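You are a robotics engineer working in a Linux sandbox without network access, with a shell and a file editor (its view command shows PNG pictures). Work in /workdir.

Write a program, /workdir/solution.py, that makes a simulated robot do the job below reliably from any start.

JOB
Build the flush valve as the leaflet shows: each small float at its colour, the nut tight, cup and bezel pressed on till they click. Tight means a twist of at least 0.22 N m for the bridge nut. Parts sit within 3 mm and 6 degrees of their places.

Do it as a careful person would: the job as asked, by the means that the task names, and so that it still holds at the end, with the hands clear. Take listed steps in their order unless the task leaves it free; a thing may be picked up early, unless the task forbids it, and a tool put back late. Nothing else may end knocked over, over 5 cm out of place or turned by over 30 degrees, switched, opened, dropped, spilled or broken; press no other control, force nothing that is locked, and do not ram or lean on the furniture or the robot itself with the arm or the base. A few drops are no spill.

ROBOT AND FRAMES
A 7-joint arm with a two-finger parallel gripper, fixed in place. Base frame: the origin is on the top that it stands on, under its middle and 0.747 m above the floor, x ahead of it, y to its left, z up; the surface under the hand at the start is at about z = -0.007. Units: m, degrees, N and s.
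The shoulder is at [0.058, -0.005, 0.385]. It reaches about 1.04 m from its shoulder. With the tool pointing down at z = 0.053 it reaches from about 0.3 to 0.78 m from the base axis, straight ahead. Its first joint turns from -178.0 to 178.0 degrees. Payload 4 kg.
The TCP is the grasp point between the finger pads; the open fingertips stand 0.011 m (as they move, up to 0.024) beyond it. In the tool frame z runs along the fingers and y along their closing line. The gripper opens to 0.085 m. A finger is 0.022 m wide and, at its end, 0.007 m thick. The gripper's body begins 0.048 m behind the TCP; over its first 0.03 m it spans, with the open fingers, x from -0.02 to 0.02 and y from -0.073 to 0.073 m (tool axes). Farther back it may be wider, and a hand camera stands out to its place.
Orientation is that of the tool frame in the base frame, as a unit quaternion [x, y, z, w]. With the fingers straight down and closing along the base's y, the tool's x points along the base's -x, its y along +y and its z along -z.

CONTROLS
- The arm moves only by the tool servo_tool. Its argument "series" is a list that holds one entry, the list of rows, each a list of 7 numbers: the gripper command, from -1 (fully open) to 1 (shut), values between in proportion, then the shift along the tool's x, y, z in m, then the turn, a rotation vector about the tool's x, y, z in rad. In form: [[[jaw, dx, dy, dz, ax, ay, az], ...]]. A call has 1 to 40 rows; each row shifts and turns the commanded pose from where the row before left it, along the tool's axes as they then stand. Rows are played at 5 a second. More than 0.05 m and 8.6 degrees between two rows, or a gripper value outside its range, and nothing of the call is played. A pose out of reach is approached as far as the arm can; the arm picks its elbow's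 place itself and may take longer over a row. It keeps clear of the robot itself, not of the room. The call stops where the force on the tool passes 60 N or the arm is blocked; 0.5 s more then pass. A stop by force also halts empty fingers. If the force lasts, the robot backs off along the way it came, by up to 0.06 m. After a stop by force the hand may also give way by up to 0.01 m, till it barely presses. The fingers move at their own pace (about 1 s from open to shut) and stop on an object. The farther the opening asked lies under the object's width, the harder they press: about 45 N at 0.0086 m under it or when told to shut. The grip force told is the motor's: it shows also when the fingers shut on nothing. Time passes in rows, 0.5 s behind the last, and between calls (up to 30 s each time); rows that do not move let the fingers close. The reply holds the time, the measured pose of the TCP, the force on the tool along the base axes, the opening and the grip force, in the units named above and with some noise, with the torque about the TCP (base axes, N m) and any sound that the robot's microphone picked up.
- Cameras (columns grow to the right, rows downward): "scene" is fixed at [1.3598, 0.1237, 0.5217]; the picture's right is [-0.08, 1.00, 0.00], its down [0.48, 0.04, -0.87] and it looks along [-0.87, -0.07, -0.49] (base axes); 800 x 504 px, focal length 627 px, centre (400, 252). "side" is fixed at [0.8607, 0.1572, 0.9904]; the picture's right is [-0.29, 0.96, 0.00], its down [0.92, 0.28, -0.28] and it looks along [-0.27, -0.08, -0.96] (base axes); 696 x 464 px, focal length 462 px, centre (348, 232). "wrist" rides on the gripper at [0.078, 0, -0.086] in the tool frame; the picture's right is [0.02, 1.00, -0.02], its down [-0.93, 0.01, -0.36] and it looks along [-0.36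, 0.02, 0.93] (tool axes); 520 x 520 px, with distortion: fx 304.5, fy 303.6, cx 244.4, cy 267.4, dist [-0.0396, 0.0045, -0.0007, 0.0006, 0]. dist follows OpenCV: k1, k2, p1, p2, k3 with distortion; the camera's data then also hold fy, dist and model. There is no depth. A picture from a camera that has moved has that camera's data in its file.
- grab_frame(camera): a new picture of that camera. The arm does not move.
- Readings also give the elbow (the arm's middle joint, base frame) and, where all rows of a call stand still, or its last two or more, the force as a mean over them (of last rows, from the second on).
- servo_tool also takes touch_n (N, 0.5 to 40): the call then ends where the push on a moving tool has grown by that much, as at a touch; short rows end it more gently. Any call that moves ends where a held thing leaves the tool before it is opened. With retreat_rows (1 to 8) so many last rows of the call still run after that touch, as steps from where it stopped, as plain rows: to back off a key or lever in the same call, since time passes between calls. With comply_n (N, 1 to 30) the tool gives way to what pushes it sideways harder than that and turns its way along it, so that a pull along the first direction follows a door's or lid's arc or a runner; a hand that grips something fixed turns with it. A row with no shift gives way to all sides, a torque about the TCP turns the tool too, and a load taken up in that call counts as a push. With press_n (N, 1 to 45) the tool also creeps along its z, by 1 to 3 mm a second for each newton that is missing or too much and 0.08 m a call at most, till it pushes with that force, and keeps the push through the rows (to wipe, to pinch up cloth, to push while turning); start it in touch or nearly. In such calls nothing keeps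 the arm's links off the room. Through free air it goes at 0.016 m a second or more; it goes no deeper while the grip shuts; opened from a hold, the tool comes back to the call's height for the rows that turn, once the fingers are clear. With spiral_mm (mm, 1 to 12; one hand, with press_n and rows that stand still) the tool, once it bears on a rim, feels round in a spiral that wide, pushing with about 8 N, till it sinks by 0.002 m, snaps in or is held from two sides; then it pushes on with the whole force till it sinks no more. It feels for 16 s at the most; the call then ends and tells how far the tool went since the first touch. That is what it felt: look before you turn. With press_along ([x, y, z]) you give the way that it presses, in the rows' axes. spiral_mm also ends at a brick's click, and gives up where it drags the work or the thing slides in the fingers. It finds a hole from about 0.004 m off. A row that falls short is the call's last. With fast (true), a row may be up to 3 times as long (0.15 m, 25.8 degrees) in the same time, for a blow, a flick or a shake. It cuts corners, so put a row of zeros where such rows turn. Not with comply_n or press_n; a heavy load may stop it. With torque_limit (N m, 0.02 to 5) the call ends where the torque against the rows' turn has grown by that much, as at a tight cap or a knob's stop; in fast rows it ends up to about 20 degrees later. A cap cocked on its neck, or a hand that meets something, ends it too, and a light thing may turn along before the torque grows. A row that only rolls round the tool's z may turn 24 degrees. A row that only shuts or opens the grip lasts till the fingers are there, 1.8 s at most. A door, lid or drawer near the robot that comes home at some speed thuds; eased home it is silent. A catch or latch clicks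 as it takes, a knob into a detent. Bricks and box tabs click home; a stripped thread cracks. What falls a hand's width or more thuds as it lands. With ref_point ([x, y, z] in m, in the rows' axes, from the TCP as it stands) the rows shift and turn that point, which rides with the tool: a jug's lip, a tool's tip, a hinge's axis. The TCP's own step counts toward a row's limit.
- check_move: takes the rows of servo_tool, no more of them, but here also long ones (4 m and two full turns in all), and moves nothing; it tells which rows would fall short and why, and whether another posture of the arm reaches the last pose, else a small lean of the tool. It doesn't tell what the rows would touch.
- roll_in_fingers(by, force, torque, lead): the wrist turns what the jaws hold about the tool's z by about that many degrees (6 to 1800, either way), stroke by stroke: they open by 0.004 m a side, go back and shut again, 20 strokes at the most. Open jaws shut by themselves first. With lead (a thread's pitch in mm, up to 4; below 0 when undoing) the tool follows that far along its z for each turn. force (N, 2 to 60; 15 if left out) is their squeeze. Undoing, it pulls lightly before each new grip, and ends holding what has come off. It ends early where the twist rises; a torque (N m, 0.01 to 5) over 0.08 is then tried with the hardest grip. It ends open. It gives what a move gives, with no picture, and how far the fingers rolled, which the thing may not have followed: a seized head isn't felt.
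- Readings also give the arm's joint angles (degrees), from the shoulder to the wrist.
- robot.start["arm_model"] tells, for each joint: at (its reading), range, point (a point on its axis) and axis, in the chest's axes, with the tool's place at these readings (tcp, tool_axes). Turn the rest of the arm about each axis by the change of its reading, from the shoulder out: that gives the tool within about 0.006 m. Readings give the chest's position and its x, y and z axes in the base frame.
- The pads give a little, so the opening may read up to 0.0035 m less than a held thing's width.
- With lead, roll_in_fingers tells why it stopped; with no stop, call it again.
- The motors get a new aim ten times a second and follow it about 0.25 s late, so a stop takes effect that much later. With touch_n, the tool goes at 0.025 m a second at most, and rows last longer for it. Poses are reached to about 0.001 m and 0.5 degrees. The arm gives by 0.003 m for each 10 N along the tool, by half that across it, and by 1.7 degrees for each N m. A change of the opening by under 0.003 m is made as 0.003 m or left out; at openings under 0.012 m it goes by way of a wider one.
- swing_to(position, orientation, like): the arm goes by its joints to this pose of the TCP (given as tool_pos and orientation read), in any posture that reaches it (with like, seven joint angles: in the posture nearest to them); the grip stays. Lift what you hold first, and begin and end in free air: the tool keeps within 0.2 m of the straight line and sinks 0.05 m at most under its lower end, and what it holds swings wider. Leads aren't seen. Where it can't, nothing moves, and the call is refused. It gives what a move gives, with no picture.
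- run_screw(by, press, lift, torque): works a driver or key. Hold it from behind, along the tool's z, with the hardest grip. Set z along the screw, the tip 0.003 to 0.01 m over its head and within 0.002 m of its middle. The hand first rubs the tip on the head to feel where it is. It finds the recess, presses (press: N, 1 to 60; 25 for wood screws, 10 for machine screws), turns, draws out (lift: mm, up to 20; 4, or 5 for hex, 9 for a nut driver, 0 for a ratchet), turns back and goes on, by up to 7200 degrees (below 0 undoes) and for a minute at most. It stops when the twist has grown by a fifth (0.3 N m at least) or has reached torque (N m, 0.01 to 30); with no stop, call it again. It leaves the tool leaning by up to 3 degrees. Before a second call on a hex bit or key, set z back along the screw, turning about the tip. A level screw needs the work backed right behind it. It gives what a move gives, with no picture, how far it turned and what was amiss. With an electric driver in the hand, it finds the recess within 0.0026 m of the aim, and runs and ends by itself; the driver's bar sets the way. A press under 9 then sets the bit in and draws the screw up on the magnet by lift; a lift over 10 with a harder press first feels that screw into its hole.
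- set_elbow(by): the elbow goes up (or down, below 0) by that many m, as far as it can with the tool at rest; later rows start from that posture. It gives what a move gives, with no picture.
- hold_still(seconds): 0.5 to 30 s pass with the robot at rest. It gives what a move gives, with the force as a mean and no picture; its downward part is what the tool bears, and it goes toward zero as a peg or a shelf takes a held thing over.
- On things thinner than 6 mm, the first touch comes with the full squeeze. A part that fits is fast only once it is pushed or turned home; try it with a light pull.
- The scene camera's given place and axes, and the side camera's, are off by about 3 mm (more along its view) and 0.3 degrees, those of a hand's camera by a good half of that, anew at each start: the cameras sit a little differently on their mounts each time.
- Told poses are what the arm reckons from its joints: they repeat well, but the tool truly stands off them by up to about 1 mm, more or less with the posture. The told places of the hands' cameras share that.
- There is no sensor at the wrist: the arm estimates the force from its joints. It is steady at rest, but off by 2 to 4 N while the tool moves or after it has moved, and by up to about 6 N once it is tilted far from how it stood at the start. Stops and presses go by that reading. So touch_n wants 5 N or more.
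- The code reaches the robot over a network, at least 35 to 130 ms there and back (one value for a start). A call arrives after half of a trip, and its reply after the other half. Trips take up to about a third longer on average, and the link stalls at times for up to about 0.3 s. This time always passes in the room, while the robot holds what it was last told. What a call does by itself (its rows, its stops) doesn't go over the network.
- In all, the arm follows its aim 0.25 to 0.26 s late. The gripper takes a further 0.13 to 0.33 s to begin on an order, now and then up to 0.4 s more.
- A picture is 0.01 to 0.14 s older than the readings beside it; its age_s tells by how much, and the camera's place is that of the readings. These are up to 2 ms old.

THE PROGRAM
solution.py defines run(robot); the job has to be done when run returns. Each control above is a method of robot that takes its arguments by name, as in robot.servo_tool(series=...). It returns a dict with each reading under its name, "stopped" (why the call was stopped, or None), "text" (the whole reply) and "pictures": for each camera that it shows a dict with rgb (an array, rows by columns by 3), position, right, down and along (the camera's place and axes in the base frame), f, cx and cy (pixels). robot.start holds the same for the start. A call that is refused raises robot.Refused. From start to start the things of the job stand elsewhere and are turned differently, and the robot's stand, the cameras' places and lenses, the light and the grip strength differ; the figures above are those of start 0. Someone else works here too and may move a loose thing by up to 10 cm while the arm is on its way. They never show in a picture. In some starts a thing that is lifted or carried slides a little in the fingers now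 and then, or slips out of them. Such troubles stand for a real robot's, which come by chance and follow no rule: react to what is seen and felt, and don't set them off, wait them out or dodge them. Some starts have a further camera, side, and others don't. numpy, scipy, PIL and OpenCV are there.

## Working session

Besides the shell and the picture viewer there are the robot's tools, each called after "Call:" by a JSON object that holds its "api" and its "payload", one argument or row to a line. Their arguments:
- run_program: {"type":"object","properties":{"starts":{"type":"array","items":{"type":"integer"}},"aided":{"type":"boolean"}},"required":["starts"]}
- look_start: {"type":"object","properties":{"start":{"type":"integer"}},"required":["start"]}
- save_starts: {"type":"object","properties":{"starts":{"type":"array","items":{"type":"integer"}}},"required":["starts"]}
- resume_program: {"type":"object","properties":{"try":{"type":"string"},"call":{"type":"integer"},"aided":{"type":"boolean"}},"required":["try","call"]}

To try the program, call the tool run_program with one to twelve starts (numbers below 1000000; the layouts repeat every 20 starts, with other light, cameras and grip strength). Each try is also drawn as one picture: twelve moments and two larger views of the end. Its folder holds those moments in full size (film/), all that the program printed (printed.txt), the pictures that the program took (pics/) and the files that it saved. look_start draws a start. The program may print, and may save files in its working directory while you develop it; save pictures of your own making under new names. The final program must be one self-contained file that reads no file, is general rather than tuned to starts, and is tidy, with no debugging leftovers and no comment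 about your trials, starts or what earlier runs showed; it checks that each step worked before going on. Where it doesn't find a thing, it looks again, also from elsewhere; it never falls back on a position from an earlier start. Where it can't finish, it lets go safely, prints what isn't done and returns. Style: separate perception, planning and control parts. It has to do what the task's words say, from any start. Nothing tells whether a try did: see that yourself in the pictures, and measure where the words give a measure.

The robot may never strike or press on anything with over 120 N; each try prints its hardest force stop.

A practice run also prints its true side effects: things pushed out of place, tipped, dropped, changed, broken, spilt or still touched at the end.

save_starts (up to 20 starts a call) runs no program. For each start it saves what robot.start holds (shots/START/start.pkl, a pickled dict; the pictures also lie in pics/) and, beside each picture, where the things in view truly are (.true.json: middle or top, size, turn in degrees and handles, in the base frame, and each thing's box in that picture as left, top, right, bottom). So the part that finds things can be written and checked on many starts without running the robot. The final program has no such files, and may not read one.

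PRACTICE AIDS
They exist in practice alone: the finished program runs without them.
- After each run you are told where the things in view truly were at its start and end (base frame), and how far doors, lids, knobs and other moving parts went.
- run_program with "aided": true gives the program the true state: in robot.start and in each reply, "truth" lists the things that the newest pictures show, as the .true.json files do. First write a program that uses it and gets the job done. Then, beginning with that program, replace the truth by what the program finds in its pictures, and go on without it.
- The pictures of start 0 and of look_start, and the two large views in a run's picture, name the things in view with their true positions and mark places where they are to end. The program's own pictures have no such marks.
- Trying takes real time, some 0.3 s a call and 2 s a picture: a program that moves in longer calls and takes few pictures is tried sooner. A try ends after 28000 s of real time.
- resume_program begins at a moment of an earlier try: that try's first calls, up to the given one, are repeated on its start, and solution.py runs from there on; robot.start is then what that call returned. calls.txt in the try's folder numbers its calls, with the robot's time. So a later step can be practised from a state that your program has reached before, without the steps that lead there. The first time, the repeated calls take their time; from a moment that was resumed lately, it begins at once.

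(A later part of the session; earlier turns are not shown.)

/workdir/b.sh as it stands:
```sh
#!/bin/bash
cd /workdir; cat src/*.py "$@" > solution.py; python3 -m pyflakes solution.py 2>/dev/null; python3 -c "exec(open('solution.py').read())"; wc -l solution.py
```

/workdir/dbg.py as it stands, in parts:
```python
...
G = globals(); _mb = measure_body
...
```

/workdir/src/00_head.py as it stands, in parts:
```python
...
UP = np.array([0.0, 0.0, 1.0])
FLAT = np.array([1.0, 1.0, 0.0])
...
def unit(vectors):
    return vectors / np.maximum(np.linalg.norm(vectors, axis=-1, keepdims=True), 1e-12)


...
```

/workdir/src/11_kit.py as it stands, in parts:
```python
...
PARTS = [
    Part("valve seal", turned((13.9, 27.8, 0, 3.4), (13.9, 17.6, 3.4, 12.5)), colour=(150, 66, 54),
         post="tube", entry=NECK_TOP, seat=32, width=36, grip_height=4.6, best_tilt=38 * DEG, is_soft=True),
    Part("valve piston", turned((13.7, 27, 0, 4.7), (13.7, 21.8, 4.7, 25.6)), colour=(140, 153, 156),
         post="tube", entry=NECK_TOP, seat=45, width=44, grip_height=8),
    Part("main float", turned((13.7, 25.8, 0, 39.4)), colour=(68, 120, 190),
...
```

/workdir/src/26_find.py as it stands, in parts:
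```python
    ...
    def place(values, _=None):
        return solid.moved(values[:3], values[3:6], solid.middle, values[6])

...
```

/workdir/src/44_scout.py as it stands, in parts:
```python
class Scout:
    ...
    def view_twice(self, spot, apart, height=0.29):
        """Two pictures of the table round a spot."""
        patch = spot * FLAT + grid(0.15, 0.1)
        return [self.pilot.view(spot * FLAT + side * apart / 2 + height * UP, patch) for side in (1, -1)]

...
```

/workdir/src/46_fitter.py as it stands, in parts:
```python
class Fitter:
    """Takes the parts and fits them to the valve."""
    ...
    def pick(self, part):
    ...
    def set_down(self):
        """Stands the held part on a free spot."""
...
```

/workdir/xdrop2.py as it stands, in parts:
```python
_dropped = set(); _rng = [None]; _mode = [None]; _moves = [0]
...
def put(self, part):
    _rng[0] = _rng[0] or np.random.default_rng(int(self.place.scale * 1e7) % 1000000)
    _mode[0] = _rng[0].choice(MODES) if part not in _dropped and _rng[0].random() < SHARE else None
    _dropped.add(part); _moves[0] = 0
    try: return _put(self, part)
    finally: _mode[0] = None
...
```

```bash
cd /workdir && cat > xcollect.py <<'EOF'

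_fit4 = Fitter.fit; _print = print
def search(self, part):
    c = np.array(TRUTH[part.name]['centre'])
    if c[2] < -0.05: return
    spot = c + _rng[0].uniform(-0.08, 0.08, 3)
    self.scout.view_twice(spot, 0.1 * unit(np.cross(UP, spot)))
    self.scout.view_twice(c, 0.18 * unit(c * FLAT), 0.25)
def fit4(self, part):
    keep = (0, 0, 3, 3, 8)[int(self.place.scale * 1e6) % 5]
    G['print'] = D
    if PARTS.index(part) < keep:
        _dropped.add(part); return _fit4(self, part)
    _tag[0] = part.name
    try:
        if part not in self.place.loose and not self.scout.search(part): return
        self.pick(part); self.put(part)
    except StepFailed as e:
        with suppress(StepFailed):
            if self.pilot.hold: self.set_down()
            search(self, part)
Fitter.fit = fit4
EOF
echo "MODES = ['travel', 'travel', 'move1', 'move2', 'move1', 'move2']; SHARE = 1.0" > /tmp/cfg2.py; ./b.sh dbg.py /tmp/cfg2.py xdrop2.py xcollect.py
```

```text
2323 solution.py
```

Call:
{"api": "run_program", "payload": {
  "starts": [326,327,328,329,330,331,332,333],
  "aided": true
}}

```text
start 326: the program crashed; ended at 74 s after 22 calls; force stops 0; side effects: none; picture: runs/047_start326/film.png
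truly, at the start (base frame, m): flush valve body middle [0.503, -0.335, 0.075], turned -131.0 degrees; valve seal middle [0.601, -0.649, 0.001], turned 89.0 degrees; valve piston middle [0.576, -0.557, 0.007], turned 116.0 degrees; main float middle [0.435, -0.003, 0.014], turned -55.0 degrees; long float stop middle [0.58, -0.124, 0.017], turned 130.0 degrees; half flush float middle [0.4, -0.529, 0.008], turned -102.0 degrees; short float stop middle [0.503, -0.519, 0.004], turned -46.0 degrees; full flush float middle [0.398, -0.632, 0.008], turned 168.0 degrees; valve bridge middle [0.36, -0.05, -0.001], turned 78.0 degrees; ring button middle [0.526, -0.108, 0.007], turned 51.0 degrees; centre button middle [0.5, -0.574, 0.011], turned 49.0 degrees; bridge nut middle [0.424, -0.106, 0.001], turned -44.0 degrees; button cup middle [0.482, -0.646, 0.009], turned -87.0 degrees; button bezel middle [0.537, -0.011, 0.002], turned -32.0 degrees; button tray middle [0.476, -0.05, -0.004], turned 83.0 degrees; flush valve leaflet middle [0.153, -0.363, 0.123], turned 95.0 degrees
truly, at the end (base frame, m): flush valve body middle [0.503, -0.335, 0.075], turned -131.0 degrees; valve seal middle [0.601, -0.649, 0.001], turned 89.0 degrees; valve piston middle [0.576, -0.557, 0.007], turned 116.0 degrees; main float middle [0.435, -0.003, 0.014], turned -55.0 degrees; long float stop middle [0.58, -0.124, 0.017], turned 130.0 degrees; half flush float middle [0.4, -0.529, 0.008], turned -102.0 degrees; short float stop middle [0.503, -0.519, 0.004], turned -46.0 degrees; full flush float middle [0.398, -0.632, 0.008], turned 168.0 degrees; valve bridge middle [0.36, -0.05, -0.001], turned 78.0 degrees; ring button middle [0.526, -0.108, 0.007], turned 51.0 degrees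; centre button middle [0.5, -0.574, 0.011], turned 49.0 degrees; bridge nut middle [0.424, -0.106, 0.001], turned -44.0 degrees; button cup middle [0.482, -0.646, 0.009], turned -87.0 degrees; button bezel middle [0.537, -0.011, 0.002], turned -32.0 degrees; float tray middle [0.507, -0.599, -0.004], turned 89.0 degrees; yellow t-shirt middle [0.323, -0.835, 0.022], its own corners (two of the hem, then the upper outer ends) [[0.314, -0.756, -0.008], [0.327, -0.827, -0.008], [0.227, -0.888, -0.009], [0.397, -0.776, -0.009]], the middle of its top edge [0.304, -0.919, -0.005], 20% lying open
Traceback (most recent call last):
  File "solution.py", line 2201, in run
    fitter.fit(to_do[0])
    ~~~~~~~~~~^^^^^^^^^^
  File "solution.py", line 2314, in fit4
    _dropped.add(part); return _fit4(self, part)
                               ~~~~~^^^^^^^^^^^^
  File "solution.py", line 2267, in fit
    def fit(self, part): _tag[0] = part.name; D('=====', part.name, 'cpu %.0f' % time.process_time()); _fit(self, part)
                                              ~^^^^^^^^^^^^^^^^^^^^^^^^^^^^^^^^^^^^^^^^^^^^^^^^^^^^^^
  File "solution.py", line 2215, in D
    def D(*a): print(*a, file=_log, flush=True)
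               ~~~~~^^^^^^^^^^^^^^^^^^^^^^^^^^^
TypeError: D() got an unexpected keyword argument 'file'

start 327: the program crashed; ended at 79 s after 22 calls; force stops 0; side effects: none; picture: runs/047_start327/film.png
truly, at the start (base frame, m): flush valve body middle [0.41, 0.316, 0.072], turned -116.0 degrees; valve seal middle [0.518, -0.009, 0.003], turned 84.0 degrees; valve piston middle [0.453, -0.002, 0.009], turned 104.0 degrees; main float middle [0.512, 0.116, 0.015], turned 36.0 degrees; long float stop middle [0.547, 0.526, 0.018], turned 164.0 degrees; half flush float middle [0.36, 0.028, 0.01], turned 132.0 degrees; short float stop middle [0.437, 0.124, 0.006], turned 113.0 degrees; full flush float middle [0.371, 0.12, 0.01], turned -8.0 degrees; valve bridge middle [0.368, 0.611, 0.001], turned -112.0 degrees; ring button middle [0.471, 0.523, 0.009], turned -145.0 degrees; centre button middle [0.405, 0.075, 0.013], turned 52.0 degrees; bridge nut middle [0.412, 0.516, 0.003], turned -106.0 degrees; button cup middle [0.453, 0.618, 0.011], turned 16.0 degrees; button bezel middle [0.54, 0.601, 0.004], turned -91.0 degrees; flush valve leaflet middle [0.175, 0.385, 0.125], turned 92.0 degrees; float tray middle [0.438, 0.053, -0.002], turned 84.0 degrees
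truly, at the end (base frame, m): flush valve body middle [0.41, 0.316, 0.072], turned -116.0 degrees; valve seal middle [0.518, -0.009, 0.003], turned 84.0 degrees; valve piston middle [0.453, -0.002, 0.009], turned 104.0 degrees; main float middle [0.512, 0.116, 0.015], turned 36.0 degrees; long float stop middle [0.547, 0.526, 0.018], turned 164.0 degrees; half flush float middle [0.36, 0.028, 0.01], turned 132.0 degrees; short float stop middle [0.437, 0.124, 0.006], turned 113.0 degrees; full flush float middle [0.371, 0.12, 0.01], turned -8.0 degrees; valve bridge middle [0.368, 0.611, 0.001], turned -112.0 degrees; ring button middle [0.471, 0.523, 0.009], turned -145.0 degrees; centre button middle [0.405, 0.075, 0.013], turned 52.0 degrees; bridge nut middle [0.412, 0.516, 0.003], turned -106.0 degrees; button cup middle [0.453, 0.618, 0.011], turned 16.0 degrees; button bezel middle [0.54, 0.601, 0.004], turned -91.0 degrees; button tray middle [0.468, 0.581, -0.002], turned 70.0 degrees; flush valve leaflet middle [0.175, 0.385, 0.125], turned 92.0 degrees
Traceback (most recent call last):
  File "solution.py", line 2201, in run
    fitter.fit(to_do[0])
    ~~~~~~~~~~^^^^^^^^^^
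  File "solution.py", line 2314, in fit4
    _dropped.add(part); return _fit4(self, part)
                               ~~~~~^^^^^^^^^^^^
  File "solution.py", line 2267, in fit
    def fit(self, part): _tag[0] = part.name; D('=====', part.name, 'cpu %.0f' % time.process_time()); _fit(self, part)
                                              ~^^^^^^^^^^^^^^^^^^^^^^^^^^^^^^^^^^^^^^^^^^^^^^^^^^^^^^
  File "solution.py", line 2215, in D
    def D(*a): print(*a, file=_log, flush=True)
               ~~~~~^^^^^^^^^^^^^^^^^^^^^^^^^^^
TypeError: D() got an unexpected keyword argument 'file'

start 328: the program crashed; ended at 78 s after 21 calls; force stops 0; side effects: none; picture: runs/047_start328/film.png
truly, at the start (base frame, m): flush valve body middle [0.488, -0.003, 0.075], turned -145.0 degrees; valve seal middle [0.76, -0.152, 0.001], turned 124.0 degrees; valve piston middle [0.718, -0.06, 0.007], turned -127.0 degrees; main float middle [0.262, 0.259, 0.014], turned 61.0 degrees; long float stop middle [0.406, 0.306, 0.017], turned 40.0 degrees; half flush float middle [0.554, -0.195, 0.008], turned -9.0 degrees; short float stop middle [0.64, -0.098, 0.004], turned 3.0 degrees; full flush float middle [0.621, -0.245, 0.008], turned 136.0 degrees; valve bridge middle [0.293, 0.154, -0.001], turned -34.0 degrees; ring button middle [0.404, 0.261, 0.007], turned -1.0 degrees; centre button middle [0.639, -0.15, 0.011], turned -151.0 degrees; bridge nut middle [0.359, 0.2, 0.001], turned 114.0 degrees; button cup middle [0.66, -0.195, 0.009], turned 4.0 degrees; button bezel middle [0.351, 0.321, 0.002], turned -44.0 degrees; flush valve leaflet middle [0.32, -0.251, 0.123], turned 138.0 degrees; float tray middle [0.658, -0.16, -0.004], turned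 124.0 degrees
truly, at the end (base frame, m): flush valve body middle [0.488, -0.003, 0.075], turned -145.0 degrees; valve seal middle [0.76, -0.152, 0.001], turned 124.0 degrees; valve piston middle [0.718, -0.06, 0.007], turned -127.0 degrees; main float middle [0.262, 0.259, 0.014], turned 61.0 degrees; long float stop middle [0.406, 0.306, 0.017], turned 40.0 degrees; half flush float middle [0.554, -0.195, 0.008], turned -9.0 degrees; short float stop middle [0.64, -0.098, 0.004], turned 3.0 degrees; full flush float middle [0.621, -0.245, 0.008], turned 136.0 degrees; valve bridge middle [0.293, 0.154, -0.001], turned -34.0 degrees; ring button middle [0.404, 0.261, 0.007], turned -1.0 degrees; centre button middle [0.639, -0.15, 0.011], turned -151.0 degrees; bridge nut middle [0.359, 0.2, 0.001], turned 114.0 degrees; button cup middle [0.66, -0.195, 0.009], turned 4.0 degrees; button bezel middle [0.351, 0.321, 0.002], turned -44.0 degrees; float tray middle [0.658, -0.16, -0.004], turned 124.0 degrees; yellow t-shirt middle [0.705, -0.441, 0.022], its own corners (two of the hem, then the upper outer ends) [[0.647, -0.387, -0.009], [0.703, -0.433, -0.009], [0.669, -0.545, -0.009], [0.722, -0.348, -0.009]], the middle of its top edge [0.747, -0.517, -0.005], 20% lying open

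  File "solution.py", line 2201, in run
    fitter.fit(to_do[0])
    ~~~~~~~~~~^^^^^^^^^^
  File "solution.py", line 2318, in fit4
    self.pick(part); self.put(part)
    ~~~~~~~~~^^^^^^
  File "solution.py", line 1995, in pick
    reach = self.go_over(part)
  File "solution.py", line 2024, in go_over
    return self.pilot.travel(plan_picks(self.space, part, self.failed_grasps))
           ~~~~~~~~~~~~~~~~~^^^^^^^^^^^^^^^^^^^^^^^^^^^^^^^^^^^^^^^^^^^^^^^^^^
  File "solution.py", line 2245, in g
    r = f(*a, **k); after(r, *a, **({'pre': pre} if pre else {})); return r
  File "solution.py", line 1765, in travel
    self.follow(reach.way)
    ~~~~~~~~~~~^^^^^^^^^^^
  File "solution.py", line 2294, in follow
    _follow(self, way)
    ~~~~~~~^^^^^^^^^^^
  File "solution.py", line 1725, in follow
    self.expect_free(onward)
    ~~~~~~~~~~~~~~~~^^^^^^^^
  File "solution.py", line 1707, in expect_free
    if not self.carry_out(motion):
           ~~~~~~~~~~~~~~^^^^^^^^
  File "solution.py", line 1699, in carry_out
    free, halted = motion(), self.arm.let_go
                   ~~~~~~^^
  File "solution.py", line 1723, in onward
    return arm.follow(spots[first:], rots[first:])
           ~~~~~~~~~~^^^^^^^^^^^^^^^^^^^^^^^^^^^^^
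  File "solution.py", line 1623, in follow
    if self.play(rows + [[0] * 6] * rest, **options)["stopped"]:
       ~~~~~~~~~^^^^^^^^^^^^^^^^^^^^^^^^^^^^^^^^^^^^
  File "solution.py", line 1614, in play
    return self.call("servo_tool", series=[[[self.jaw, *map(float, row)] for row in rows]], **options)
           ~~~~~~~~~^^^^^^^^^^^^^^^^^^^^^^^^^^^^^^^^^^^^^^^^^^^^^^^^^^^^^^^^^^^^^^^^^^^^^^^^^^^^^^^^^^
  File "solution.py", line 2222, in call
    D('  #%d' % _n[0], control[:5], extra, 'p', (self.pos / MM).round(1), 'e', ((self.pos - self.aim_pos) / MM).round(1), 'F', self.force, 'Mz', r['moment'][2], 'w %.1f/%.0f' % (self.opening / MM, self.reply['finger_force']), st, r.get('heard') or '')
    ~^^^^^^^^^^^^^^^^^^^^^^^^^^^^^^^^^^^^^^^^^^^^^^^^^^^^^^^^^^^^^^^^^^^^^^^^^^^^^^^^^^^^^^^^^^^^^^^^^^^^^^^^^^^^^^^^^^^^^^^^^^^^^^^^^^^^^^^^^^^^^^^^^^^^^^^^^^^^^^^^^^^^^^^^^^^^^^^^^^^^^^^^^^^^^^^^^^^^^^^^^^^^^^^^^^^^^^^^^^^^^^^^^^^^^^^^^^^^^^^^^^^^^^
  File "solution.py", line 2215, in D
    def D(*a): print(*a, file=_log, flush=True)
               ~~~~~^^^^^^^^^^^^^^^^^^^^^^^^^^^
TypeError: D() got an unexpected keyword argument 'file'

start 329: the program crashed; ended at 68 s after 20 calls; force stops 0; side effects: none; picture: runs/047_start329/film.png
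truly, at the start (base frame, m): flush valve body middle [0.531, 0.042, 0.077], turned 120.0 degrees; valve seal middle [0.825, -0.114, 0.003], turned 138.0 degrees; valve piston middle [0.317, 0.281, 0.01], turned 72.0 degrees; main float middle [0.747, -0.195, 0.017], turned 71.0 degrees; long float stop middle [0.47, 0.243, 0.02], turned -12.0 degrees; half flush float middle [0.645, -0.175, 0.011], turned -14.0 degrees; short float stop middle [0.698, -0.08, 0.007], turned -67.0 degrees; full flush float middle [0.707, -0.236, 0.011], turned 49.0 degrees; valve bridge middle [0.257, 0.243, 0.001], turned 101.0 degrees; ring button middle [0.409, 0.212, 0.01], turned -139.0 degrees; centre button middle [0.702, -0.162, 0.014], turned -42.0 degrees; bridge nut middle [0.341, 0.192, 0.004], turned 21.0 degrees; button cup middle [0.739, -0.064, 0.012], turned -165.0 degrees; button bezel middle [0.426, 0.329, 0.004], turned -85.0 degrees; button tray middle [0.348, 0.26, -0.002], turned 101.0 degrees; flush valve leaflet middle [0.327, -0.16, 0.125], turned 133.0 degrees
truly, at the end (base frame, m): flush valve body middle [0.531, 0.042, 0.077], turned 120.0 degrees; valve seal middle [0.825, -0.114, 0.003], turned 138.0 degrees; valve piston middle [0.317, 0.281, 0.01], turned 72.0 degrees; main float middle [0.747, -0.195, 0.017], turned 71.0 degrees; long float stop middle [0.47, 0.243, 0.02], turned -12.0 degrees; half flush float middle [0.645, -0.175, 0.011], turned -14.0 degrees; short float stop middle [0.698, -0.08, 0.007], turned -67.0 degrees; full flush float middle [0.707, -0.236, 0.011], turned 49.0 degrees; valve bridge middle [0.257, 0.243, 0.001], turned 101.0 degrees; ring button middle [0.409, 0.212, 0.01], turned -139.0 degrees; centre button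 middle [0.702, -0.162, 0.014], turned -42.0 degrees; bridge nut middle [0.341, 0.192, 0.004], turned 21.0 degrees; button cup middle [0.739, -0.064, 0.012], turned -165.0 degrees; button bezel middle [0.426, 0.329, 0.004], turned -85.0 degrees; float tray middle [0.73, -0.151, -0.002], turned 138.0 degrees; yellow t-shirt middle [0.797, -0.41, 0.025], its own corners (two of the hem, then the upper outer ends) [[0.736, -0.359, -0.006], [0.795, -0.402, -0.006], [0.766, -0.515, -0.006], [0.81, -0.316, -0.006]], the middle of its top edge [0.843, -0.483, -0.002], 20% lying open
Traceback (most recent call last):
  File "solution.py", line 2201, in run
    fitter.fit(to_do[0])
    ~~~~~~~~~~^^^^^^^^^^
  File "solution.py", line 2314, in fit4
    _dropped.add(part); return _fit4(self, part)
                               ~~~~~^^^^^^^^^^^^
  File "solution.py", line 2267, in fit
    def fit(self, part): _tag[0] = part.name; D('=====', part.name, 'cpu %.0f' % time.process_time()); _fit(self, part)
                                              ~^^^^^^^^^^^^^^^^^^^^^^^^^^^^^^^^^^^^^^^^^^^^^^^^^^^^^^
  File "solution.py", line 2215, in D
    def D(*a): print(*a, file=_log, flush=True)
               ~~~~~^^^^^^^^^^^^^^^^^^^^^^^^^^^
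TypeError: D() got an unexpected keyword argument 'file'

start 330: the program crashed; ended at 87 s after 23 calls; force stops 0; side effects: none; picture: runs/047_start330/film.png
truly, at the start (base frame, m): flush valve body middle [0.454, 0.333, 0.086], turned -139.0 degrees; valve seal middle [0.47, 0.028, 0.01], turned 88.0 degrees; valve piston middle [0.464, 0.113, 0.017], turned -130.0 degrees; main float middle [0.378, 0.047, 0.024], turned 134.0 degrees; long float stop middle [0.483, 0.578, 0.027], turned -19.0 degrees; half flush float middle [0.291, 0.131, 0.018], turned -22.0 degrees; short float stop middle [0.388, 0.16, 0.014], turned -45.0 degrees; full flush float middle [0.317, 0.048, 0.018], turned 40.0 degrees; valve bridge middle [0.291, 0.619, 0.008], turned 97.0 degrees; ring button middle [0.429, 0.531, 0.017], turned -33.0 degrees; centre button middle [0.353, 0.09, 0.021], turned -179.0 degrees; bridge nut middle [0.374, 0.523, 0.011], turned 84.0 degrees; button cup middle [0.355, 0.627, 0.019], turned -137.0 degrees; button bezel middle [0.466, 0.685, 0.011], turned -65.0 degrees; flush valve leaflet middle [0.13, 0.434, 0.132], turned 96.0 degrees
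truly, at the end (base frame, m): flush valve body middle [0.357, 0.336, 0.086], turned -142.0 degrees; valve seal middle [0.47, 0.028, 0.01], turned 88.0 degrees; valve piston middle [0.464, 0.113, 0.017], turned -130.0 degrees; main float middle [0.378, 0.047, 0.024], turned 134.0 degrees; long float stop middle [0.483, 0.578, 0.027], turned -19.0 degrees; half flush float middle [0.291, 0.131, 0.018], turned -22.0 degrees; short float stop middle [0.388, 0.16, 0.014], turned -45.0 degrees; full flush float middle [0.317, 0.048, 0.018], turned 40.0 degrees; valve bridge middle [0.291, 0.619, 0.008], turned 97.0 degrees; ring button middle [0.429, 0.531, 0.017], turned -33.0 degrees; centre button middle [0.353, 0.09, 0.021], turned -179.0 degrees; bridge nut middle [0.374, 0.523, 0.011], turned 84.0 degrees; button cup middle [0.355, 0.627, 0.019], turned -137.0 degrees; button bezel middle [0.466, 0.685, 0.011], turned -65.0 degrees; float tray middle [0.386, 0.083, 0.005], turned 88.0 degrees; yellow t-shirt middle [0.253, -0.153, 0.031], its own corners (two of the hem, then the upper outer ends) [[0.243, -0.075, 0.001], [0.257, -0.146, 0.0], [0.158, -0.209, 0.0], [0.326, -0.094, 0.0]], the middle of its top edge [0.236, -0.238, 0.004], 20% lying open

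  File "solution.py", line 2201, in run
    fitter.fit(to_do[0])
    ~~~~~~~~~~^^^^^^^^^^
  File "solution.py", line 2318, in fit4
    self.pick(part); self.put(part)
    ~~~~~~~~~^^^^^^
  File "solution.py", line 1995, in pick
    reach = self.go_over(part)
  File "solution.py", line 2024, in go_over
    return self.pilot.travel(plan_picks(self.space, part, self.failed_grasps))
           ~~~~~~~~~~~~~~~~~^^^^^^^^^^^^^^^^^^^^^^^^^^^^^^^^^^^^^^^^^^^^^^^^^^
  File "solution.py", line 2245, in g
    r = f(*a, **k); after(r, *a, **({'pre': pre} if pre else {})); return r
  File "solution.py", line 1765, in travel
    self.follow(reach.way)
    ~~~~~~~~~~~^^^^^^^^^^^
  File "solution.py", line 2294, in follow
    _follow(self, way)
    ~~~~~~~^^^^^^^^^^^
  File "solution.py", line 1725, in follow
    self.expect_free(onward)
    ~~~~~~~~~~~~~~~~^^^^^^^^
  File "solution.py", line 1707, in expect_free
    if not self.carry_out(motion):
           ~~~~~~~~~~~~~~^^^^^^^^
  File "solution.py", line 1699, in carry_out
    free, halted = motion(), self.arm.let_go
                   ~~~~~~^^
  File "solution.py", line 1723, in onward
    return arm.follow(spots[first:], rots[first:])
           ~~~~~~~~~~^^^^^^^^^^^^^^^^^^^^^^^^^^^^^
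  File "solution.py", line 1623, in follow
    if self.play(rows + [[0] * 6] * rest, **options)["stopped"]:
       ~~~~~~~~~^^^^^^^^^^^^^^^^^^^^^^^^^^^^^^^^^^^^
  File "solution.py", line 1614, in play
    return self.call("servo_tool", series=[[[self.jaw, *map(float, row)] for row in rows]], **options)
           ~~~~~~~~~^^^^^^^^^^^^^^^^^^^^^^^^^^^^^^^^^^^^^^^^^^^^^^^^^^^^^^^^^^^^^^^^^^^^^^^^^^^^^^^^^^
  File "solution.py", line 2222, in call
    D('  #%d' % _n[0], control[:5], extra, 'p', (self.pos / MM).round(1), 'e', ((self.pos - self.aim_pos) / MM).round(1), 'F', self.force, 'Mz', r['moment'][2], 'w %.1f/%.0f' % (self.opening / MM, self.reply['finger_force']), st, r.get('heard') or '')
    ~^^^^^^^^^^^^^^^^^^^^^^^^^^^^^^^^^^^^^^^^^^^^^^^^^^^^^^^^^^^^^^^^^^^^^^^^^^^^^^^^^^^^^^^^^^^^^^^^^^^^^^^^^^^^^^^^^^^^^^^^^^^^^^^^^^^^^^^^^^^^^^^^^^^^^^^^^^^^^^^^^^^^^^^^^^^^^^^^^^^^^^^^^^^^^^^^^^^^^^^^^^^^^^^^^^^^^^^^^^^^^^^^^^^^^^^^^^^^^^^^^^^^^^
  File "solution.py", line 2215, in D
    def D(*a): print(*a, file=_log, flush=True)
               ~~~~~^^^^^^^^^^^^^^^^^^^^^^^^^^^
TypeError: D() got an unexpected keyword argument 'file'

start 331: the program crashed; ended at 68 s after 20 calls; force stops 0; side effects: none; picture: runs/047_start331/film.png
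truly, at the start (base frame, m): flush valve body middle [0.628, 0.019, 0.076], turned 115.0 degrees; valve seal middle [0.85, -0.186, 0.005], turned 131.0 degrees; valve piston middle [0.794, -0.095, 0.012], turned 91.0 degrees; main float middle [0.402, 0.139, 0.018], turned -28.0 degrees; long float stop middle [0.703, -0.198, 0.021], turned 162.0 degrees; half flush float middle [0.724, -0.283, 0.013], turned 39.0 degrees; short float stop middle [0.705, -0.153, 0.009], turned 62.0 degrees; full flush float middle [0.642, -0.217, 0.013], turned 155.0 degrees; valve bridge middle [0.342, 0.091, 0.003], turned -42.0 degrees; ring button middle [0.499, 0.14, 0.012], turned -2.0 degrees; centre button middle [0.533, 0.202, 0.016], turned 59.0 degrees; bridge nut middle [0.442, 0.063, 0.006], turned 128.0 degrees; button cup middle [0.776, -0.23, 0.014], turned 111.0 degrees; button bezel middle [0.48, 0.209, 0.006], turned 121.0 degrees; button tray middle [0.43, 0.138, 0.001], turned 131.0 degrees; flush valve leaflet middle [0.386, -0.244, 0.128], turned 135.0 degrees
truly, at the end (base frame, m): flush valve body middle [0.628, 0.019, 0.076], turned 115.0 degrees; valve seal middle [0.85, -0.186, 0.005], turned 131.0 degrees; valve piston middle [0.794, -0.095, 0.012], turned 91.0 degrees; main float middle [0.402, 0.139, 0.018], turned -28.0 degrees; long float stop middle [0.703, -0.198, 0.021], turned 162.0 degrees; half flush float middle [0.724, -0.283, 0.013], turned 39.0 degrees; short float stop middle [0.705, -0.153, 0.009], turned 62.0 degrees; full flush float middle [0.642, -0.217, 0.013], turned 155.0 degrees; valve bridge middle [0.342, 0.091, 0.003], turned -42.0 degrees; ring button middle [0.499, 0.14, 0.012], turned -2.0 degrees; centre button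 middle [0.533, 0.202, 0.016], turned 59.0 degrees; bridge nut middle [0.442, 0.063, 0.006], turned 128.0 degrees; button cup middle [0.776, -0.23, 0.014], turned 111.0 degrees; button bezel middle [0.48, 0.209, 0.006], turned 121.0 degrees; float tray middle [0.75, -0.21, 0.001], turned 131.0 degrees; flush valve leaflet middle [0.386, -0.244, 0.128], turned 135.0 degrees
Traceback (most recent call last):
  File "solution.py", line 2201, in run
    fitter.fit(to_do[0])
    ~~~~~~~~~~^^^^^^^^^^
  File "solution.py", line 2314, in fit4
    _dropped.add(part); return _fit4(self, part)
                               ~~~~~^^^^^^^^^^^^
  File "solution.py", line 2267, in fit
    def fit(self, part): _tag[0] = part.name; D('=====', part.name, 'cpu %.0f' % time.process_time()); _fit(self, part)
                                              ~^^^^^^^^^^^^^^^^^^^^^^^^^^^^^^^^^^^^^^^^^^^^^^^^^^^^^^
  File "solution.py", line 2215, in D
    def D(*a): print(*a, file=_log, flush=True)
               ~~~~~^^^^^^^^^^^^^^^^^^^^^^^^^^^
TypeError: D() got an unexpected keyword argument 'file'

start 332: the program crashed; ended at 74 s after 20 calls; force stops 0; side effects: none; picture: runs/047_start332/film.png
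truly, at the start (base frame, m): flush valve body middle [0.562, -0.006, 0.076], turned 42.0 degrees; valve seal middle [0.85, -0.116, 0.007], turned 140.0 degrees; valve piston middle [0.779, -0.045, 0.013], turned 148.0 degrees; main float middle [0.361, 0.224, 0.02], turned 93.0 degrees; long float stop middle [0.453, 0.232, 0.023], turned -56.0 degrees; half flush float middle [0.727, -0.244, 0.014], turned 50.0 degrees; short float stop middle [0.723, -0.116, 0.011], turned 27.0 degrees; full flush float middle [0.681, -0.163, 0.014], turned 131.0 degrees; valve bridge middle [0.304, 0.18, 0.006], turned -51.0 degrees; ring button middle [0.426, 0.19, 0.013], turned -54.0 degrees; centre button middle [0.721, -0.146, 0.017], turned -33.0 degrees; bridge nut middle [0.393, 0.131, 0.008], turned -109.0 degrees; button cup middle [0.789, -0.165, 0.015], turned -125.0 degrees; button bezel middle [0.405, 0.29, 0.008], turned 144.0 degrees; button tray middle [0.382, 0.208, 0.003], turned 122.0 degrees
truly, at the end (base frame, m): flush valve body middle [0.562, -0.006, 0.076], turned 42.0 degrees; valve seal middle [0.85, -0.116, 0.007], turned 140.0 degrees; valve piston middle [0.779, -0.045, 0.013], turned 148.0 degrees; main float middle [0.361, 0.224, 0.02], turned 93.0 degrees; long float stop middle [0.453, 0.232, 0.023], turned -56.0 degrees; half flush float middle [0.727, -0.244, 0.014], turned 50.0 degrees; short float stop middle [0.723, -0.116, 0.011], turned 27.0 degrees; full flush float middle [0.681, -0.163, 0.014], turned 131.0 degrees; valve bridge middle [0.304, 0.18, 0.006], turned -51.0 degrees; ring button middle [0.426, 0.19, 0.013], turned -54.0 degrees; centre button middle [0.721, -0.146, 0.017], turned -33.0 degrees; bridge nut middle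 [0.393, 0.131, 0.008], turned -109.0 degrees; button cup middle [0.789, -0.165, 0.015], turned -125.0 degrees; button bezel middle [0.405, 0.29, 0.008], turned 144.0 degrees; float tray middle [0.761, -0.15, 0.003], turned 140.0 degrees; yellow t-shirt middle [0.848, -0.428, 0.029], its own corners (two of the hem, then the upper outer ends) [[0.785, -0.379, -0.001], [0.845, -0.42, -0.001], [0.82, -0.534, -0.001], [0.857, -0.334, -0.001]], the middle of its top edge [0.896, -0.5, 0.002], 20% lying open
Traceback (most recent call last):
  File "solution.py", line 2201, in run
    fitter.fit(to_do[0])
    ~~~~~~~~~~^^^^^^^^^^
  File "solution.py", line 2314, in fit4
    _dropped.add(part); return _fit4(self, part)
                               ~~~~~^^^^^^^^^^^^
  File "solution.py", line 2267, in fit
    def fit(self, part): _tag[0] = part.name; D('=====', part.name, 'cpu %.0f' % time.process_time()); _fit(self, part)
                                              ~^^^^^^^^^^^^^^^^^^^^^^^^^^^^^^^^^^^^^^^^^^^^^^^^^^^^^^
  File "solution.py", line 2215, in D
    def D(*a): print(*a, file=_log, flush=True)
               ~~~~~^^^^^^^^^^^^^^^^^^^^^^^^^^^
TypeError: D() got an unexpected keyword argument 'file'

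start 333: the program crashed; ended at 78 s after 21 calls; force stops 0; side effects: none; picture: runs/047_start333/film.png
truly, at the start (base frame, m): flush valve body middle [0.539, -0.044, 0.08], turned 84.0 degrees; valve seal middle [0.763, -0.247, 0.005], turned 131.0 degrees; valve piston middle [0.672, -0.161, 0.011], turned 135.0 degrees; main float middle [0.71, -0.298, 0.019], turned 78.0 degrees; long float stop middle [0.617, -0.261, 0.022], turned 17.0 degrees; half flush float middle [0.602, -0.38, 0.012], turned 125.0 degrees; short float stop middle [0.61, -0.219, 0.008], turned 76.0 degrees; full flush float middle [0.54, -0.275, 0.012], turned 136.0 degrees; valve bridge middle [0.306, 0.065, 0.003], turned -60.0 degrees; ring button middle [0.442, 0.077, 0.011], turned 51.0 degrees; centre button middle [0.474, 0.176, 0.015], turned 133.0 degrees; bridge nut middle [0.39, 0.093, 0.005], turned 153.0 degrees; button cup middle [0.333, 0.139, 0.013], turned -28.0 degrees; button bezel middle [0.397, 0.211, 0.006], turned -21.0 degrees; float tray middle [0.661, -0.265, 0.0], turned 131.0 degrees; flush valve leaflet middle [0.274, -0.254, 0.126], turned 119.0 degrees
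truly, at the end (base frame, m): flush valve body middle [0.539, -0.044, 0.08], turned 84.0 degrees; valve seal middle [0.763, -0.247, 0.005], turned 131.0 degrees; valve piston middle [0.672, -0.161, 0.011], turned 135.0 degrees; main float middle [0.71, -0.298, 0.019], turned 78.0 degrees; long float stop middle [0.617, -0.261, 0.022], turned 17.0 degrees; half flush float middle [0.602, -0.38, 0.012], turned 125.0 degrees; short float stop middle [0.61, -0.219, 0.008], turned 76.0 degrees; full flush float middle [0.54, -0.275, 0.012], turned 136.0 degrees; valve bridge middle [0.306, 0.065, 0.003], turned -60.0 degrees; ring button middle [0.442, 0.077, 0.011], turned 51.0 degrees; centre button middle [0.474, 0.176, 0.015], turned 133.0 degrees; bridge nut middle [0.39, 0.093, 0.005], turned 153.0 degrees; button cup middle [0.333, 0.139, 0.013], turned -28.0 degrees; button bezel middle [0.397, 0.211, 0.006], turned -21.0 degrees; float tray middle [0.661, -0.265, 0.0], turned 131.0 degrees; yellow t-shirt middle [0.668, -0.552, 0.026], its own corners (two of the hem, then the upper outer ends) [[0.615, -0.493, -0.005], [0.667, -0.544, -0.005], [0.623, -0.652, -0.005], [0.694, -0.461, -0.005]], the middle of its top edge [0.703, -0.631, -0.001], 20% lying open

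  File "solution.py", line 2201, in run
    fitter.fit(to_do[0])
    ~~~~~~~~~~^^^^^^^^^^
  File "solution.py", line 2318, in fit4
    self.pick(part); self.put(part)
    ~~~~~~~~~^^^^^^
  File "solution.py", line 1995, in pick
    reach = self.go_over(part)
  File "solution.py", line 2024, in go_over
    return self.pilot.travel(plan_picks(self.space, part, self.failed_grasps))
           ~~~~~~~~~~~~~~~~~^^^^^^^^^^^^^^^^^^^^^^^^^^^^^^^^^^^^^^^^^^^^^^^^^^
  File "solution.py", line 2245, in g
    r = f(*a, **k); after(r, *a, **({'pre': pre} if pre else {})); return r
  File "solution.py", line 1765, in travel
    self.follow(reach.way)
    ~~~~~~~~~~~^^^^^^^^^^^
  File "solution.py", line 2294, in follow
    _follow(self, way)
    ~~~~~~~^^^^^^^^^^^
  File "solution.py", line 1725, in follow
    self.expect_free(onward)
    ~~~~~~~~~~~~~~~~^^^^^^^^
  File "solution.py", line 1707, in expect_free
    if not self.carry_out(motion):
           ~~~~~~~~~~~~~~^^^^^^^^
  File "solution.py", line 1699, in carry_out
    free, halted = motion(), self.arm.let_go
                   ~~~~~~^^
  File "solution.py", line 1723, in onward
    return arm.follow(spots[first:], rots[first:])
           ~~~~~~~~~~^^^^^^^^^^^^^^^^^^^^^^^^^^^^^
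  File "solution.py", line 1623, in follow
    if self.play(rows + [[0] * 6] * rest, **options)["stopped"]:
       ~~~~~~~~~^^^^^^^^^^^^^^^^^^^^^^^^^^^^^^^^^^^^
  File "solution.py", line 1614, in play
    return self.call("servo_tool", series=[[[self.jaw, *map(float, row)] for row in rows]], **options)
           ~~~~~~~~~^^^^^^^^^^^^^^^^^^^^^^^^^^^^^^^^^^^^^^^^^^^^^^^^^^^^^^^^^^^^^^^^^^^^^^^^^^^^^^^^^^
  File "solution.py", line 2222, in call
    D('  #%d' % _n[0], control[:5], extra, 'p', (self.pos / MM).round(1), 'e', ((self.pos - self.aim_pos) / MM).round(1), 'F', self.force, 'Mz', r['moment'][2], 'w %.1f/%.0f' % (self.opening / MM, self.reply['finger_force']), st, r.get('heard') or '')
    ~^^^^^^^^^^^^^^^^^^^^^^^^^^^^^^^^^^^^^^^^^^^^^^^^^^^^^^^^^^^^^^^^^^^^^^^^^^^^^^^^^^^^^^^^^^^^^^^^^^^^^^^^^^^^^^^^^^^^^^^^^^^^^^^^^^^^^^^^^^^^^^^^^^^^^^^^^^^^^^^^^^^^^^^^^^^^^^^^^^^^^^^^^^^^^^^^^^^^^^^^^^^^^^^^^^^^^^^^^^^^^^^^^^^^^^^^^^^^^^^^^^^^^^
  File "solution.py", line 2215, in D
    def D(*a): print(*a, file=_log, flush=True)
               ~~~~~^^^^^^^^^^^^^^^^^^^^^^^^^^^
TypeError: D() got an unexpected keyword argument 'file'
```

```bash
cd /workdir && sed -i "s/    G\['print'\] = D/    G['print'] = lambda *a, **k: _print(*a, file=_log, flush=True)/" xcollect.py && ./b.sh dbg.py /tmp/cfg2.py xdrop2.py xcollect.py && rm -rf runs/047_*/pics
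```

```text
2323 solution.py
```

Call:
{"api": "run_program", "payload": {
  "starts": [326],
  "aided": true
}}

```text
start 326: the program ran to its end; ended at 704 s after 383 calls; force stops 0; side effects: none; picture: runs/048_start326/film.png
truly, at the start (base frame, m): flush valve body middle [0.503, -0.335, 0.075], turned -131.0 degrees; valve seal middle [0.601, -0.649, 0.001], turned 89.0 degrees; valve piston middle [0.576, -0.557, 0.007], turned 116.0 degrees; main float middle [0.435, -0.003, 0.014], turned -55.0 degrees; long float stop middle [0.58, -0.124, 0.017], turned 130.0 degrees; half flush float middle [0.4, -0.529, 0.008], turned -102.0 degrees; short float stop middle [0.503, -0.519, 0.004], turned -46.0 degrees; full flush float middle [0.398, -0.632, 0.008], turned 168.0 degrees; valve bridge middle [0.36, -0.05, -0.001], turned 78.0 degrees; ring button middle [0.526, -0.108, 0.007], turned 51.0 degrees; centre button middle [0.5, -0.574, 0.011], turned 49.0 degrees; bridge nut middle [0.424, -0.106, 0.001], turned -44.0 degrees; button cup middle [0.482, -0.646, 0.009], turned -87.0 degrees; button bezel middle [0.537, -0.011, 0.002], turned -32.0 degrees; button tray middle [0.476, -0.05, -0.004], turned 83.0 degrees; flush valve leaflet middle [0.153, -0.363, 0.123], turned 95.0 degrees
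truly, at the end (base frame, m): 
truly, parts that move: welcome box front wall turns from 90 (shut) to 0 (open) degrees: -0 at the start, -0 to -0 on the way, -0 at the end; welcome box right front ear turns from 90 (shut) to 0 (open) degrees: -0 at the start, -0 to -0 on the way, -0 at the end
```

Call:
{"api": "run_program", "payload": {
  "starts": [327,328,329,330,331,333,334],
  "aided": true
}}

```text
start 327: the program ran to its end; ended at 682 s after 363 calls; force stops 0; side effects: none; picture: runs/049_start327/film.png
truly, at the start (base frame, m): flush valve body middle [0.41, 0.316, 0.072], turned -116.0 degrees; valve seal middle [0.518, -0.009, 0.003], turned 84.0 degrees; valve piston middle [0.453, -0.002, 0.009], turned 104.0 degrees; main float middle [0.512, 0.116, 0.015], turned 36.0 degrees; long float stop middle [0.547, 0.526, 0.018], turned 164.0 degrees; half flush float middle [0.36, 0.028, 0.01], turned 132.0 degrees; short float stop middle [0.437, 0.124, 0.006], turned 113.0 degrees; full flush float middle [0.371, 0.12, 0.01], turned -8.0 degrees; valve bridge middle [0.368, 0.611, 0.001], turned -112.0 degrees; ring button middle [0.471, 0.523, 0.009], turned -145.0 degrees; centre button middle [0.405, 0.075, 0.013], turned 52.0 degrees; bridge nut middle [0.412, 0.516, 0.003], turned -106.0 degrees; button cup middle [0.453, 0.618, 0.011], turned 16.0 degrees; button bezel middle [0.54, 0.601, 0.004], turned -91.0 degrees; flush valve leaflet middle [0.175, 0.385, 0.125], turned 92.0 degrees; float tray middle [0.438, 0.053, -0.002], turned 84.0 degrees
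truly, at the end (base frame, m): flush valve body middle [0.41, 0.316, 0.072], turned -116.0 degrees; valve seal middle [0.314, 0.277, 0.005], turned -88.0 degrees; valve piston middle [0.457, 0.017, 0.009], turned 100.0 degrees; main float middle [0.359, 0.299, 0.025], turned 35.0 degrees; long float stop middle [0.432, 0.491, 0.009], turned 108.0 degrees; half flush float middle [0.302, 0.218, 0.006], turned 47.0 degrees; short float stop middle [0.574, 0.22, 0.0], turned -97.0 degrees; full flush float middle [0.471, -0.037, 0.011], turned 123.0 degrees; valve bridge middle [0.573, 0.124, 0.009], turned 144.0 degrees; ring button middle [0.426, 0.449, 0.005], turned -147.0 degrees; centre button middle [0.336, 0.392, 0.001], turned -118.0 degrees; bridge nut middle [0.412, 0.516, 0.003], turned -106.0 degrees; button cup middle [0.489, 0.187, 0.007], turned -69.0 degrees; button bezel middle [0.536, 0.582, 0.004], turned -86.0 degrees; flush valve leaflet middle [0.175, 0.385, 0.125], turned 92.0 degrees

start 328: the program ran to its end; ended at 822 s after 436 calls; force stops 0; side effects: none; picture: runs/049_start328/film.png
truly, at the start (base frame, m): flush valve body middle [0.488, -0.003, 0.075], turned -145.0 degrees; valve seal middle [0.76, -0.152, 0.001], turned 124.0 degrees; valve piston middle [0.718, -0.06, 0.007], turned -127.0 degrees; main float middle [0.262, 0.259, 0.014], turned 61.0 degrees; long float stop middle [0.406, 0.306, 0.017], turned 40.0 degrees; half flush float middle [0.554, -0.195, 0.008], turned -9.0 degrees; short float stop middle [0.64, -0.098, 0.004], turned 3.0 degrees; full flush float middle [0.621, -0.245, 0.008], turned 136.0 degrees; valve bridge middle [0.293, 0.154, -0.001], turned -34.0 degrees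; ring button middle [0.404, 0.261, 0.007], turned -1.0 degrees; centre button middle [0.639, -0.15, 0.011], turned -151.0 degrees; bridge nut middle [0.359, 0.2, 0.001], turned 114.0 degrees; button cup middle [0.66, -0.195, 0.009], turned 4.0 degrees; button bezel middle [0.351, 0.321, 0.002], turned -44.0 degrees; flush valve leaflet middle [0.32, -0.251, 0.123], turned 138.0 degrees; float tray middle [0.658, -0.16, -0.004], turned 124.0 degrees
truly, at the end (base frame, m): flush valve body middle [0.488, -0.003, 0.075], turned -145.0 degrees; valve seal middle [0.487, -0.003, 0.029], turned 62.0 degrees; valve piston middle [0.488, -0.003, 0.049], turned 173.0 degrees; main float middle [0.487, -0.002, 0.082], turned -23.0 degrees; long float stop middle [0.53, 0.026, 0.046], turned 180.0 degrees; half flush float middle [0.529, 0.027, 0.083], turned -7.0 degrees; short float stop middle [0.446, -0.032, 0.033], turned 96.0 degrees; full flush float middle [0.447, -0.032, 0.057], turned 145.0 degrees; valve bridge middle [0.488, -0.003, 0.118], turned 35.0 degrees; ring button middle [0.507, -0.111, 0.013], turned -33.0 degrees; centre button middle [0.544, -0.006, 0.013], turned -35.0 degrees; bridge nut middle [0.494, -0.085, 0.007], turned 160.0 degrees; button cup middle [0.582, -0.183, 0.009], turned 95.0 degrees; button bezel middle [0.414, 0.103, -0.002], turned -65.0 degrees

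start 329: the program ran to its end; ended at 678 s after 358 calls; force stops 0; side effects: flush float1 on the floor; picture: runs/049_start329/film.png
truly, at the start (base frame, m): flush valve body middle [0.531, 0.042, 0.077], turned 120.0 degrees; valve seal middle [0.825, -0.114, 0.003], turned 138.0 degrees; valve piston middle [0.317, 0.281, 0.01], turned 72.0 degrees; main float middle [0.747, -0.195, 0.017], turned 71.0 degrees; long float stop middle [0.47, 0.243, 0.02], turned -12.0 degrees; half flush float middle [0.645, -0.175, 0.011], turned -14.0 degrees; short float stop middle [0.698, -0.08, 0.007], turned -67.0 degrees; full flush float middle [0.707, -0.236, 0.011], turned 49.0 degrees; valve bridge middle [0.257, 0.243, 0.001], turned 101.0 degrees; ring button middle [0.409, 0.212, 0.01], turned -139.0 degrees; centre button middle [0.702, -0.162, 0.014], turned -42.0 degrees; bridge nut middle [0.341, 0.192, 0.004], turned 21.0 degrees; button cup middle [0.739, -0.064, 0.012], turned -165.0 degrees; button bezel middle [0.426, 0.329, 0.004], turned -85.0 degrees; button tray middle [0.348, 0.26, -0.002], turned 101.0 degrees; flush valve leaflet middle [0.327, -0.16, 0.125], turned 133.0 degrees
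truly, at the end (base frame, m):

start 330: the program ran to its end; ended at 800 s after 398 calls; force stops 0; side effects: none; picture: runs/049_start330/film.png
truly, at the start (base frame, m): flush valve body middle [0.454, 0.333, 0.086], turned -139.0 degrees; valve seal middle [0.47, 0.028, 0.01], turned 88.0 degrees; valve piston middle [0.464, 0.113, 0.017], turned -130.0 degrees; main float middle [0.378, 0.047, 0.024], turned 134.0 degrees; long float stop middle [0.483, 0.578, 0.027], turned -19.0 degrees; half flush float middle [0.291, 0.131, 0.018], turned -22.0 degrees; short float stop middle [0.388, 0.16, 0.014], turned -45.0 degrees; full flush float middle [0.317, 0.048, 0.018], turned 40.0 degrees; valve bridge middle [0.291, 0.619, 0.008], turned 97.0 degrees; ring button middle [0.429, 0.531, 0.017], turned -33.0 degrees; centre button middle [0.353, 0.09, 0.021], turned -179.0 degrees; bridge nut middle [0.374, 0.523, 0.011], turned 84.0 degrees; button cup middle [0.355, 0.627, 0.019], turned -137.0 degrees; button bezel middle [0.466, 0.685, 0.011], turned -65.0 degrees; flush valve leaflet middle [0.13, 0.434, 0.132], turned 96.0 degrees
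truly, at the end (base frame, m):

start 331: the program ran to its end; ended at 702 s after 355 calls; force stops 0; side effects: none; picture: runs/049_start331/film.png
truly, at the start (base frame, m): flush valve body middle [0.628, 0.019, 0.076], turned 115.0 degrees; valve seal middle [0.85, -0.186, 0.005], turned 131.0 degrees; valve piston middle [0.794, -0.095, 0.012], turned 91.0 degrees; main float middle [0.402, 0.139, 0.018], turned -28.0 degrees; long float stop middle [0.703, -0.198, 0.021], turned 162.0 degrees; half flush float middle [0.724, -0.283, 0.013], turned 39.0 degrees; short float stop middle [0.705, -0.153, 0.009], turned 62.0 degrees; full flush float middle [0.642, -0.217, 0.013], turned 155.0 degrees; valve bridge middle [0.342, 0.091, 0.003], turned -42.0 degrees; ring button middle [0.499, 0.14, 0.012], turned -2.0 degrees; centre button middle [0.533, 0.202, 0.016], turned 59.0 degrees; bridge nut middle [0.442, 0.063, 0.006], turned 128.0 degrees; button cup middle [0.776, -0.23, 0.014], turned 111.0 degrees; button bezel middle [0.48, 0.209, 0.006], turned 121.0 degrees; button tray middle [0.43, 0.138, 0.001], turned 131.0 degrees; flush valve leaflet middle [0.386, -0.244, 0.128], turned 135.0 degrees
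truly, at the end (base frame, m): flush valve body middle [0.628, 0.019, 0.076], turned 115.0 degrees; valve seal middle [0.627, 0.018, 0.032], turned 93.0 degrees; valve piston middle [0.628, 0.018, 0.051], turned 44.0 degrees; main float middle [0.627, 0.018, 0.083], turned 179.0 degrees; long float stop middle [0.495, -0.155, 0.003], turned 23.0 degrees; half flush float middle [0.594, -0.044, 0.022], turned 102.0 degrees; short float stop middle [0.771, 0.03, 0.005], turned 156.0 degrees; full flush float middle [0.654, 0.136, 0.009], turned 121.0 degrees; valve bridge middle [0.655, 0.096, 0.013], turned -23.0 degrees; ring button middle [0.442, 0.249, 0.018], turned 118.0 degrees; centre button middle [0.518, 0.202, 0.007], turned 15.0 degrees; bridge nut middle [0.554, 0.013, 0.011], turned -153.0 degrees; button cup middle [0.688, -0.109, 0.01], turned 150.0 degrees; button bezel middle [0.479, 0.208, 0.006], turned 120.0 degrees; button tray middle [0.43, 0.138, 0.001], turned 131.0 degrees

start 333: the program ran to its end; ended at 717 s after 383 calls; force stops 0; side effects: flush stop1 on the floor; picture: runs/049_start333/film.png
truly, at the start (base frame, m): flush valve body middle [0.539, -0.044, 0.08], turned 84.0 degrees; valve seal middle [0.763, -0.247, 0.005], turned 131.0 degrees; valve piston middle [0.672, -0.161, 0.011], turned 135.0 degrees; main float middle [0.71, -0.298, 0.019], turned 78.0 degrees; long float stop middle [0.617, -0.261, 0.022], turned 17.0 degrees; half flush float middle [0.602, -0.38, 0.012], turned 125.0 degrees; short float stop middle [0.61, -0.219, 0.008], turned 76.0 degrees; full flush float middle [0.54, -0.275, 0.012], turned 136.0 degrees; valve bridge middle [0.306, 0.065, 0.003], turned -60.0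 degrees; ring button middle [0.442, 0.077, 0.011], turned 51.0 degrees; centre button middle [0.474, 0.176, 0.015], turned 133.0 degrees; bridge nut middle [0.39, 0.093, 0.005], turned 153.0 degrees; button cup middle [0.333, 0.139, 0.013], turned -28.0 degrees; button bezel middle [0.397, 0.211, 0.006], turned -21.0 degrees; float tray middle [0.661, -0.265, 0.0], turned 131.0 degrees; flush valve leaflet middle [0.274, -0.254, 0.126], turned 119.0 degrees
truly, at the end (base frame, m): flush valve body middle [0.539, -0.044, 0.08], turned 84.0 degrees; valve seal middle [0.539, -0.044, 0.033], turned 51.0 degrees; valve piston middle [0.539, -0.043, 0.053], turned 70.0 degrees; main float middle [0.539, -0.043, 0.087], turned 11.0 degrees; long float stop middle [0.444, -0.046, 0.002], turned 116.0 degrees; half flush float middle [0.419, -0.277, 0.009], turned -118.0 degrees; short float stop middle [1.071, -0.252, -0.738], turned -68.0 degrees; full flush float middle [0.314, -0.083, 0.008], turned 25.0 degrees; valve bridge middle [0.459, -0.118, 0.007], turned 127.0 degrees; ring button middle [0.415, 0.04, 0.018], turned 140.0 degrees; centre button middle [0.495, 0.02, 0.017], turned 89.0 degrees; bridge nut middle [0.489, -0.076, 0.015], turned 154.0 degrees; button cup middle [0.288, 0.066, 0.013], turned -153.0 degrees; button bezel middle [0.408, 0.217, 0.006], turned -23.0 degrees; button tray middle [0.375, 0.136, 0.0], turned 125.0 degrees

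start 334: the program ran to its end; ended at 757 s after 365 calls; force stops 0; side effects: none; picture: runs/049_start334/film.png
truly, at the start (base frame, m): flush valve body middle [0.539, -0.023, 0.079], turned 149.0 degrees; valve seal middle [0.785, -0.249, 0.008], turned 135.0 degrees; valve piston middle [0.325, 0.162, 0.014], turned 133.0 degrees; main float middle [0.709, -0.306, 0.021], turned -10.0 degrees; long float stop middle [0.435, 0.151, 0.024], turned -86.0 degrees; half flush float middle [0.675, -0.374, 0.015], turned 46.0 degrees; short float stop middle [0.627, -0.218, 0.011], turned -140.0 degrees; full flush float middle [0.574, -0.29, 0.015], turned 32.0 degrees; valve bridge middle [0.274, 0.111, 0.006], turned -50.0 degrees; ring button middle [0.435, 0.101, 0.014], turned 86.0 degrees; centre button middle [0.673, -0.263, 0.018], turned 96.0 degrees; bridge nut middle [0.379, 0.075, 0.009], turned -3.0 degrees; button cup middle [0.711, -0.191, 0.016], turned 116.0 degrees; button bezel middle [0.375, 0.235, 0.009], turned -120.0 degrees; flush valve leaflet middle [0.305, -0.259, 0.131], turned 126.0 degrees; float tray middle [0.69, -0.271, 0.004], turned 135.0 degrees
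truly, at the end (base frame, m):
```

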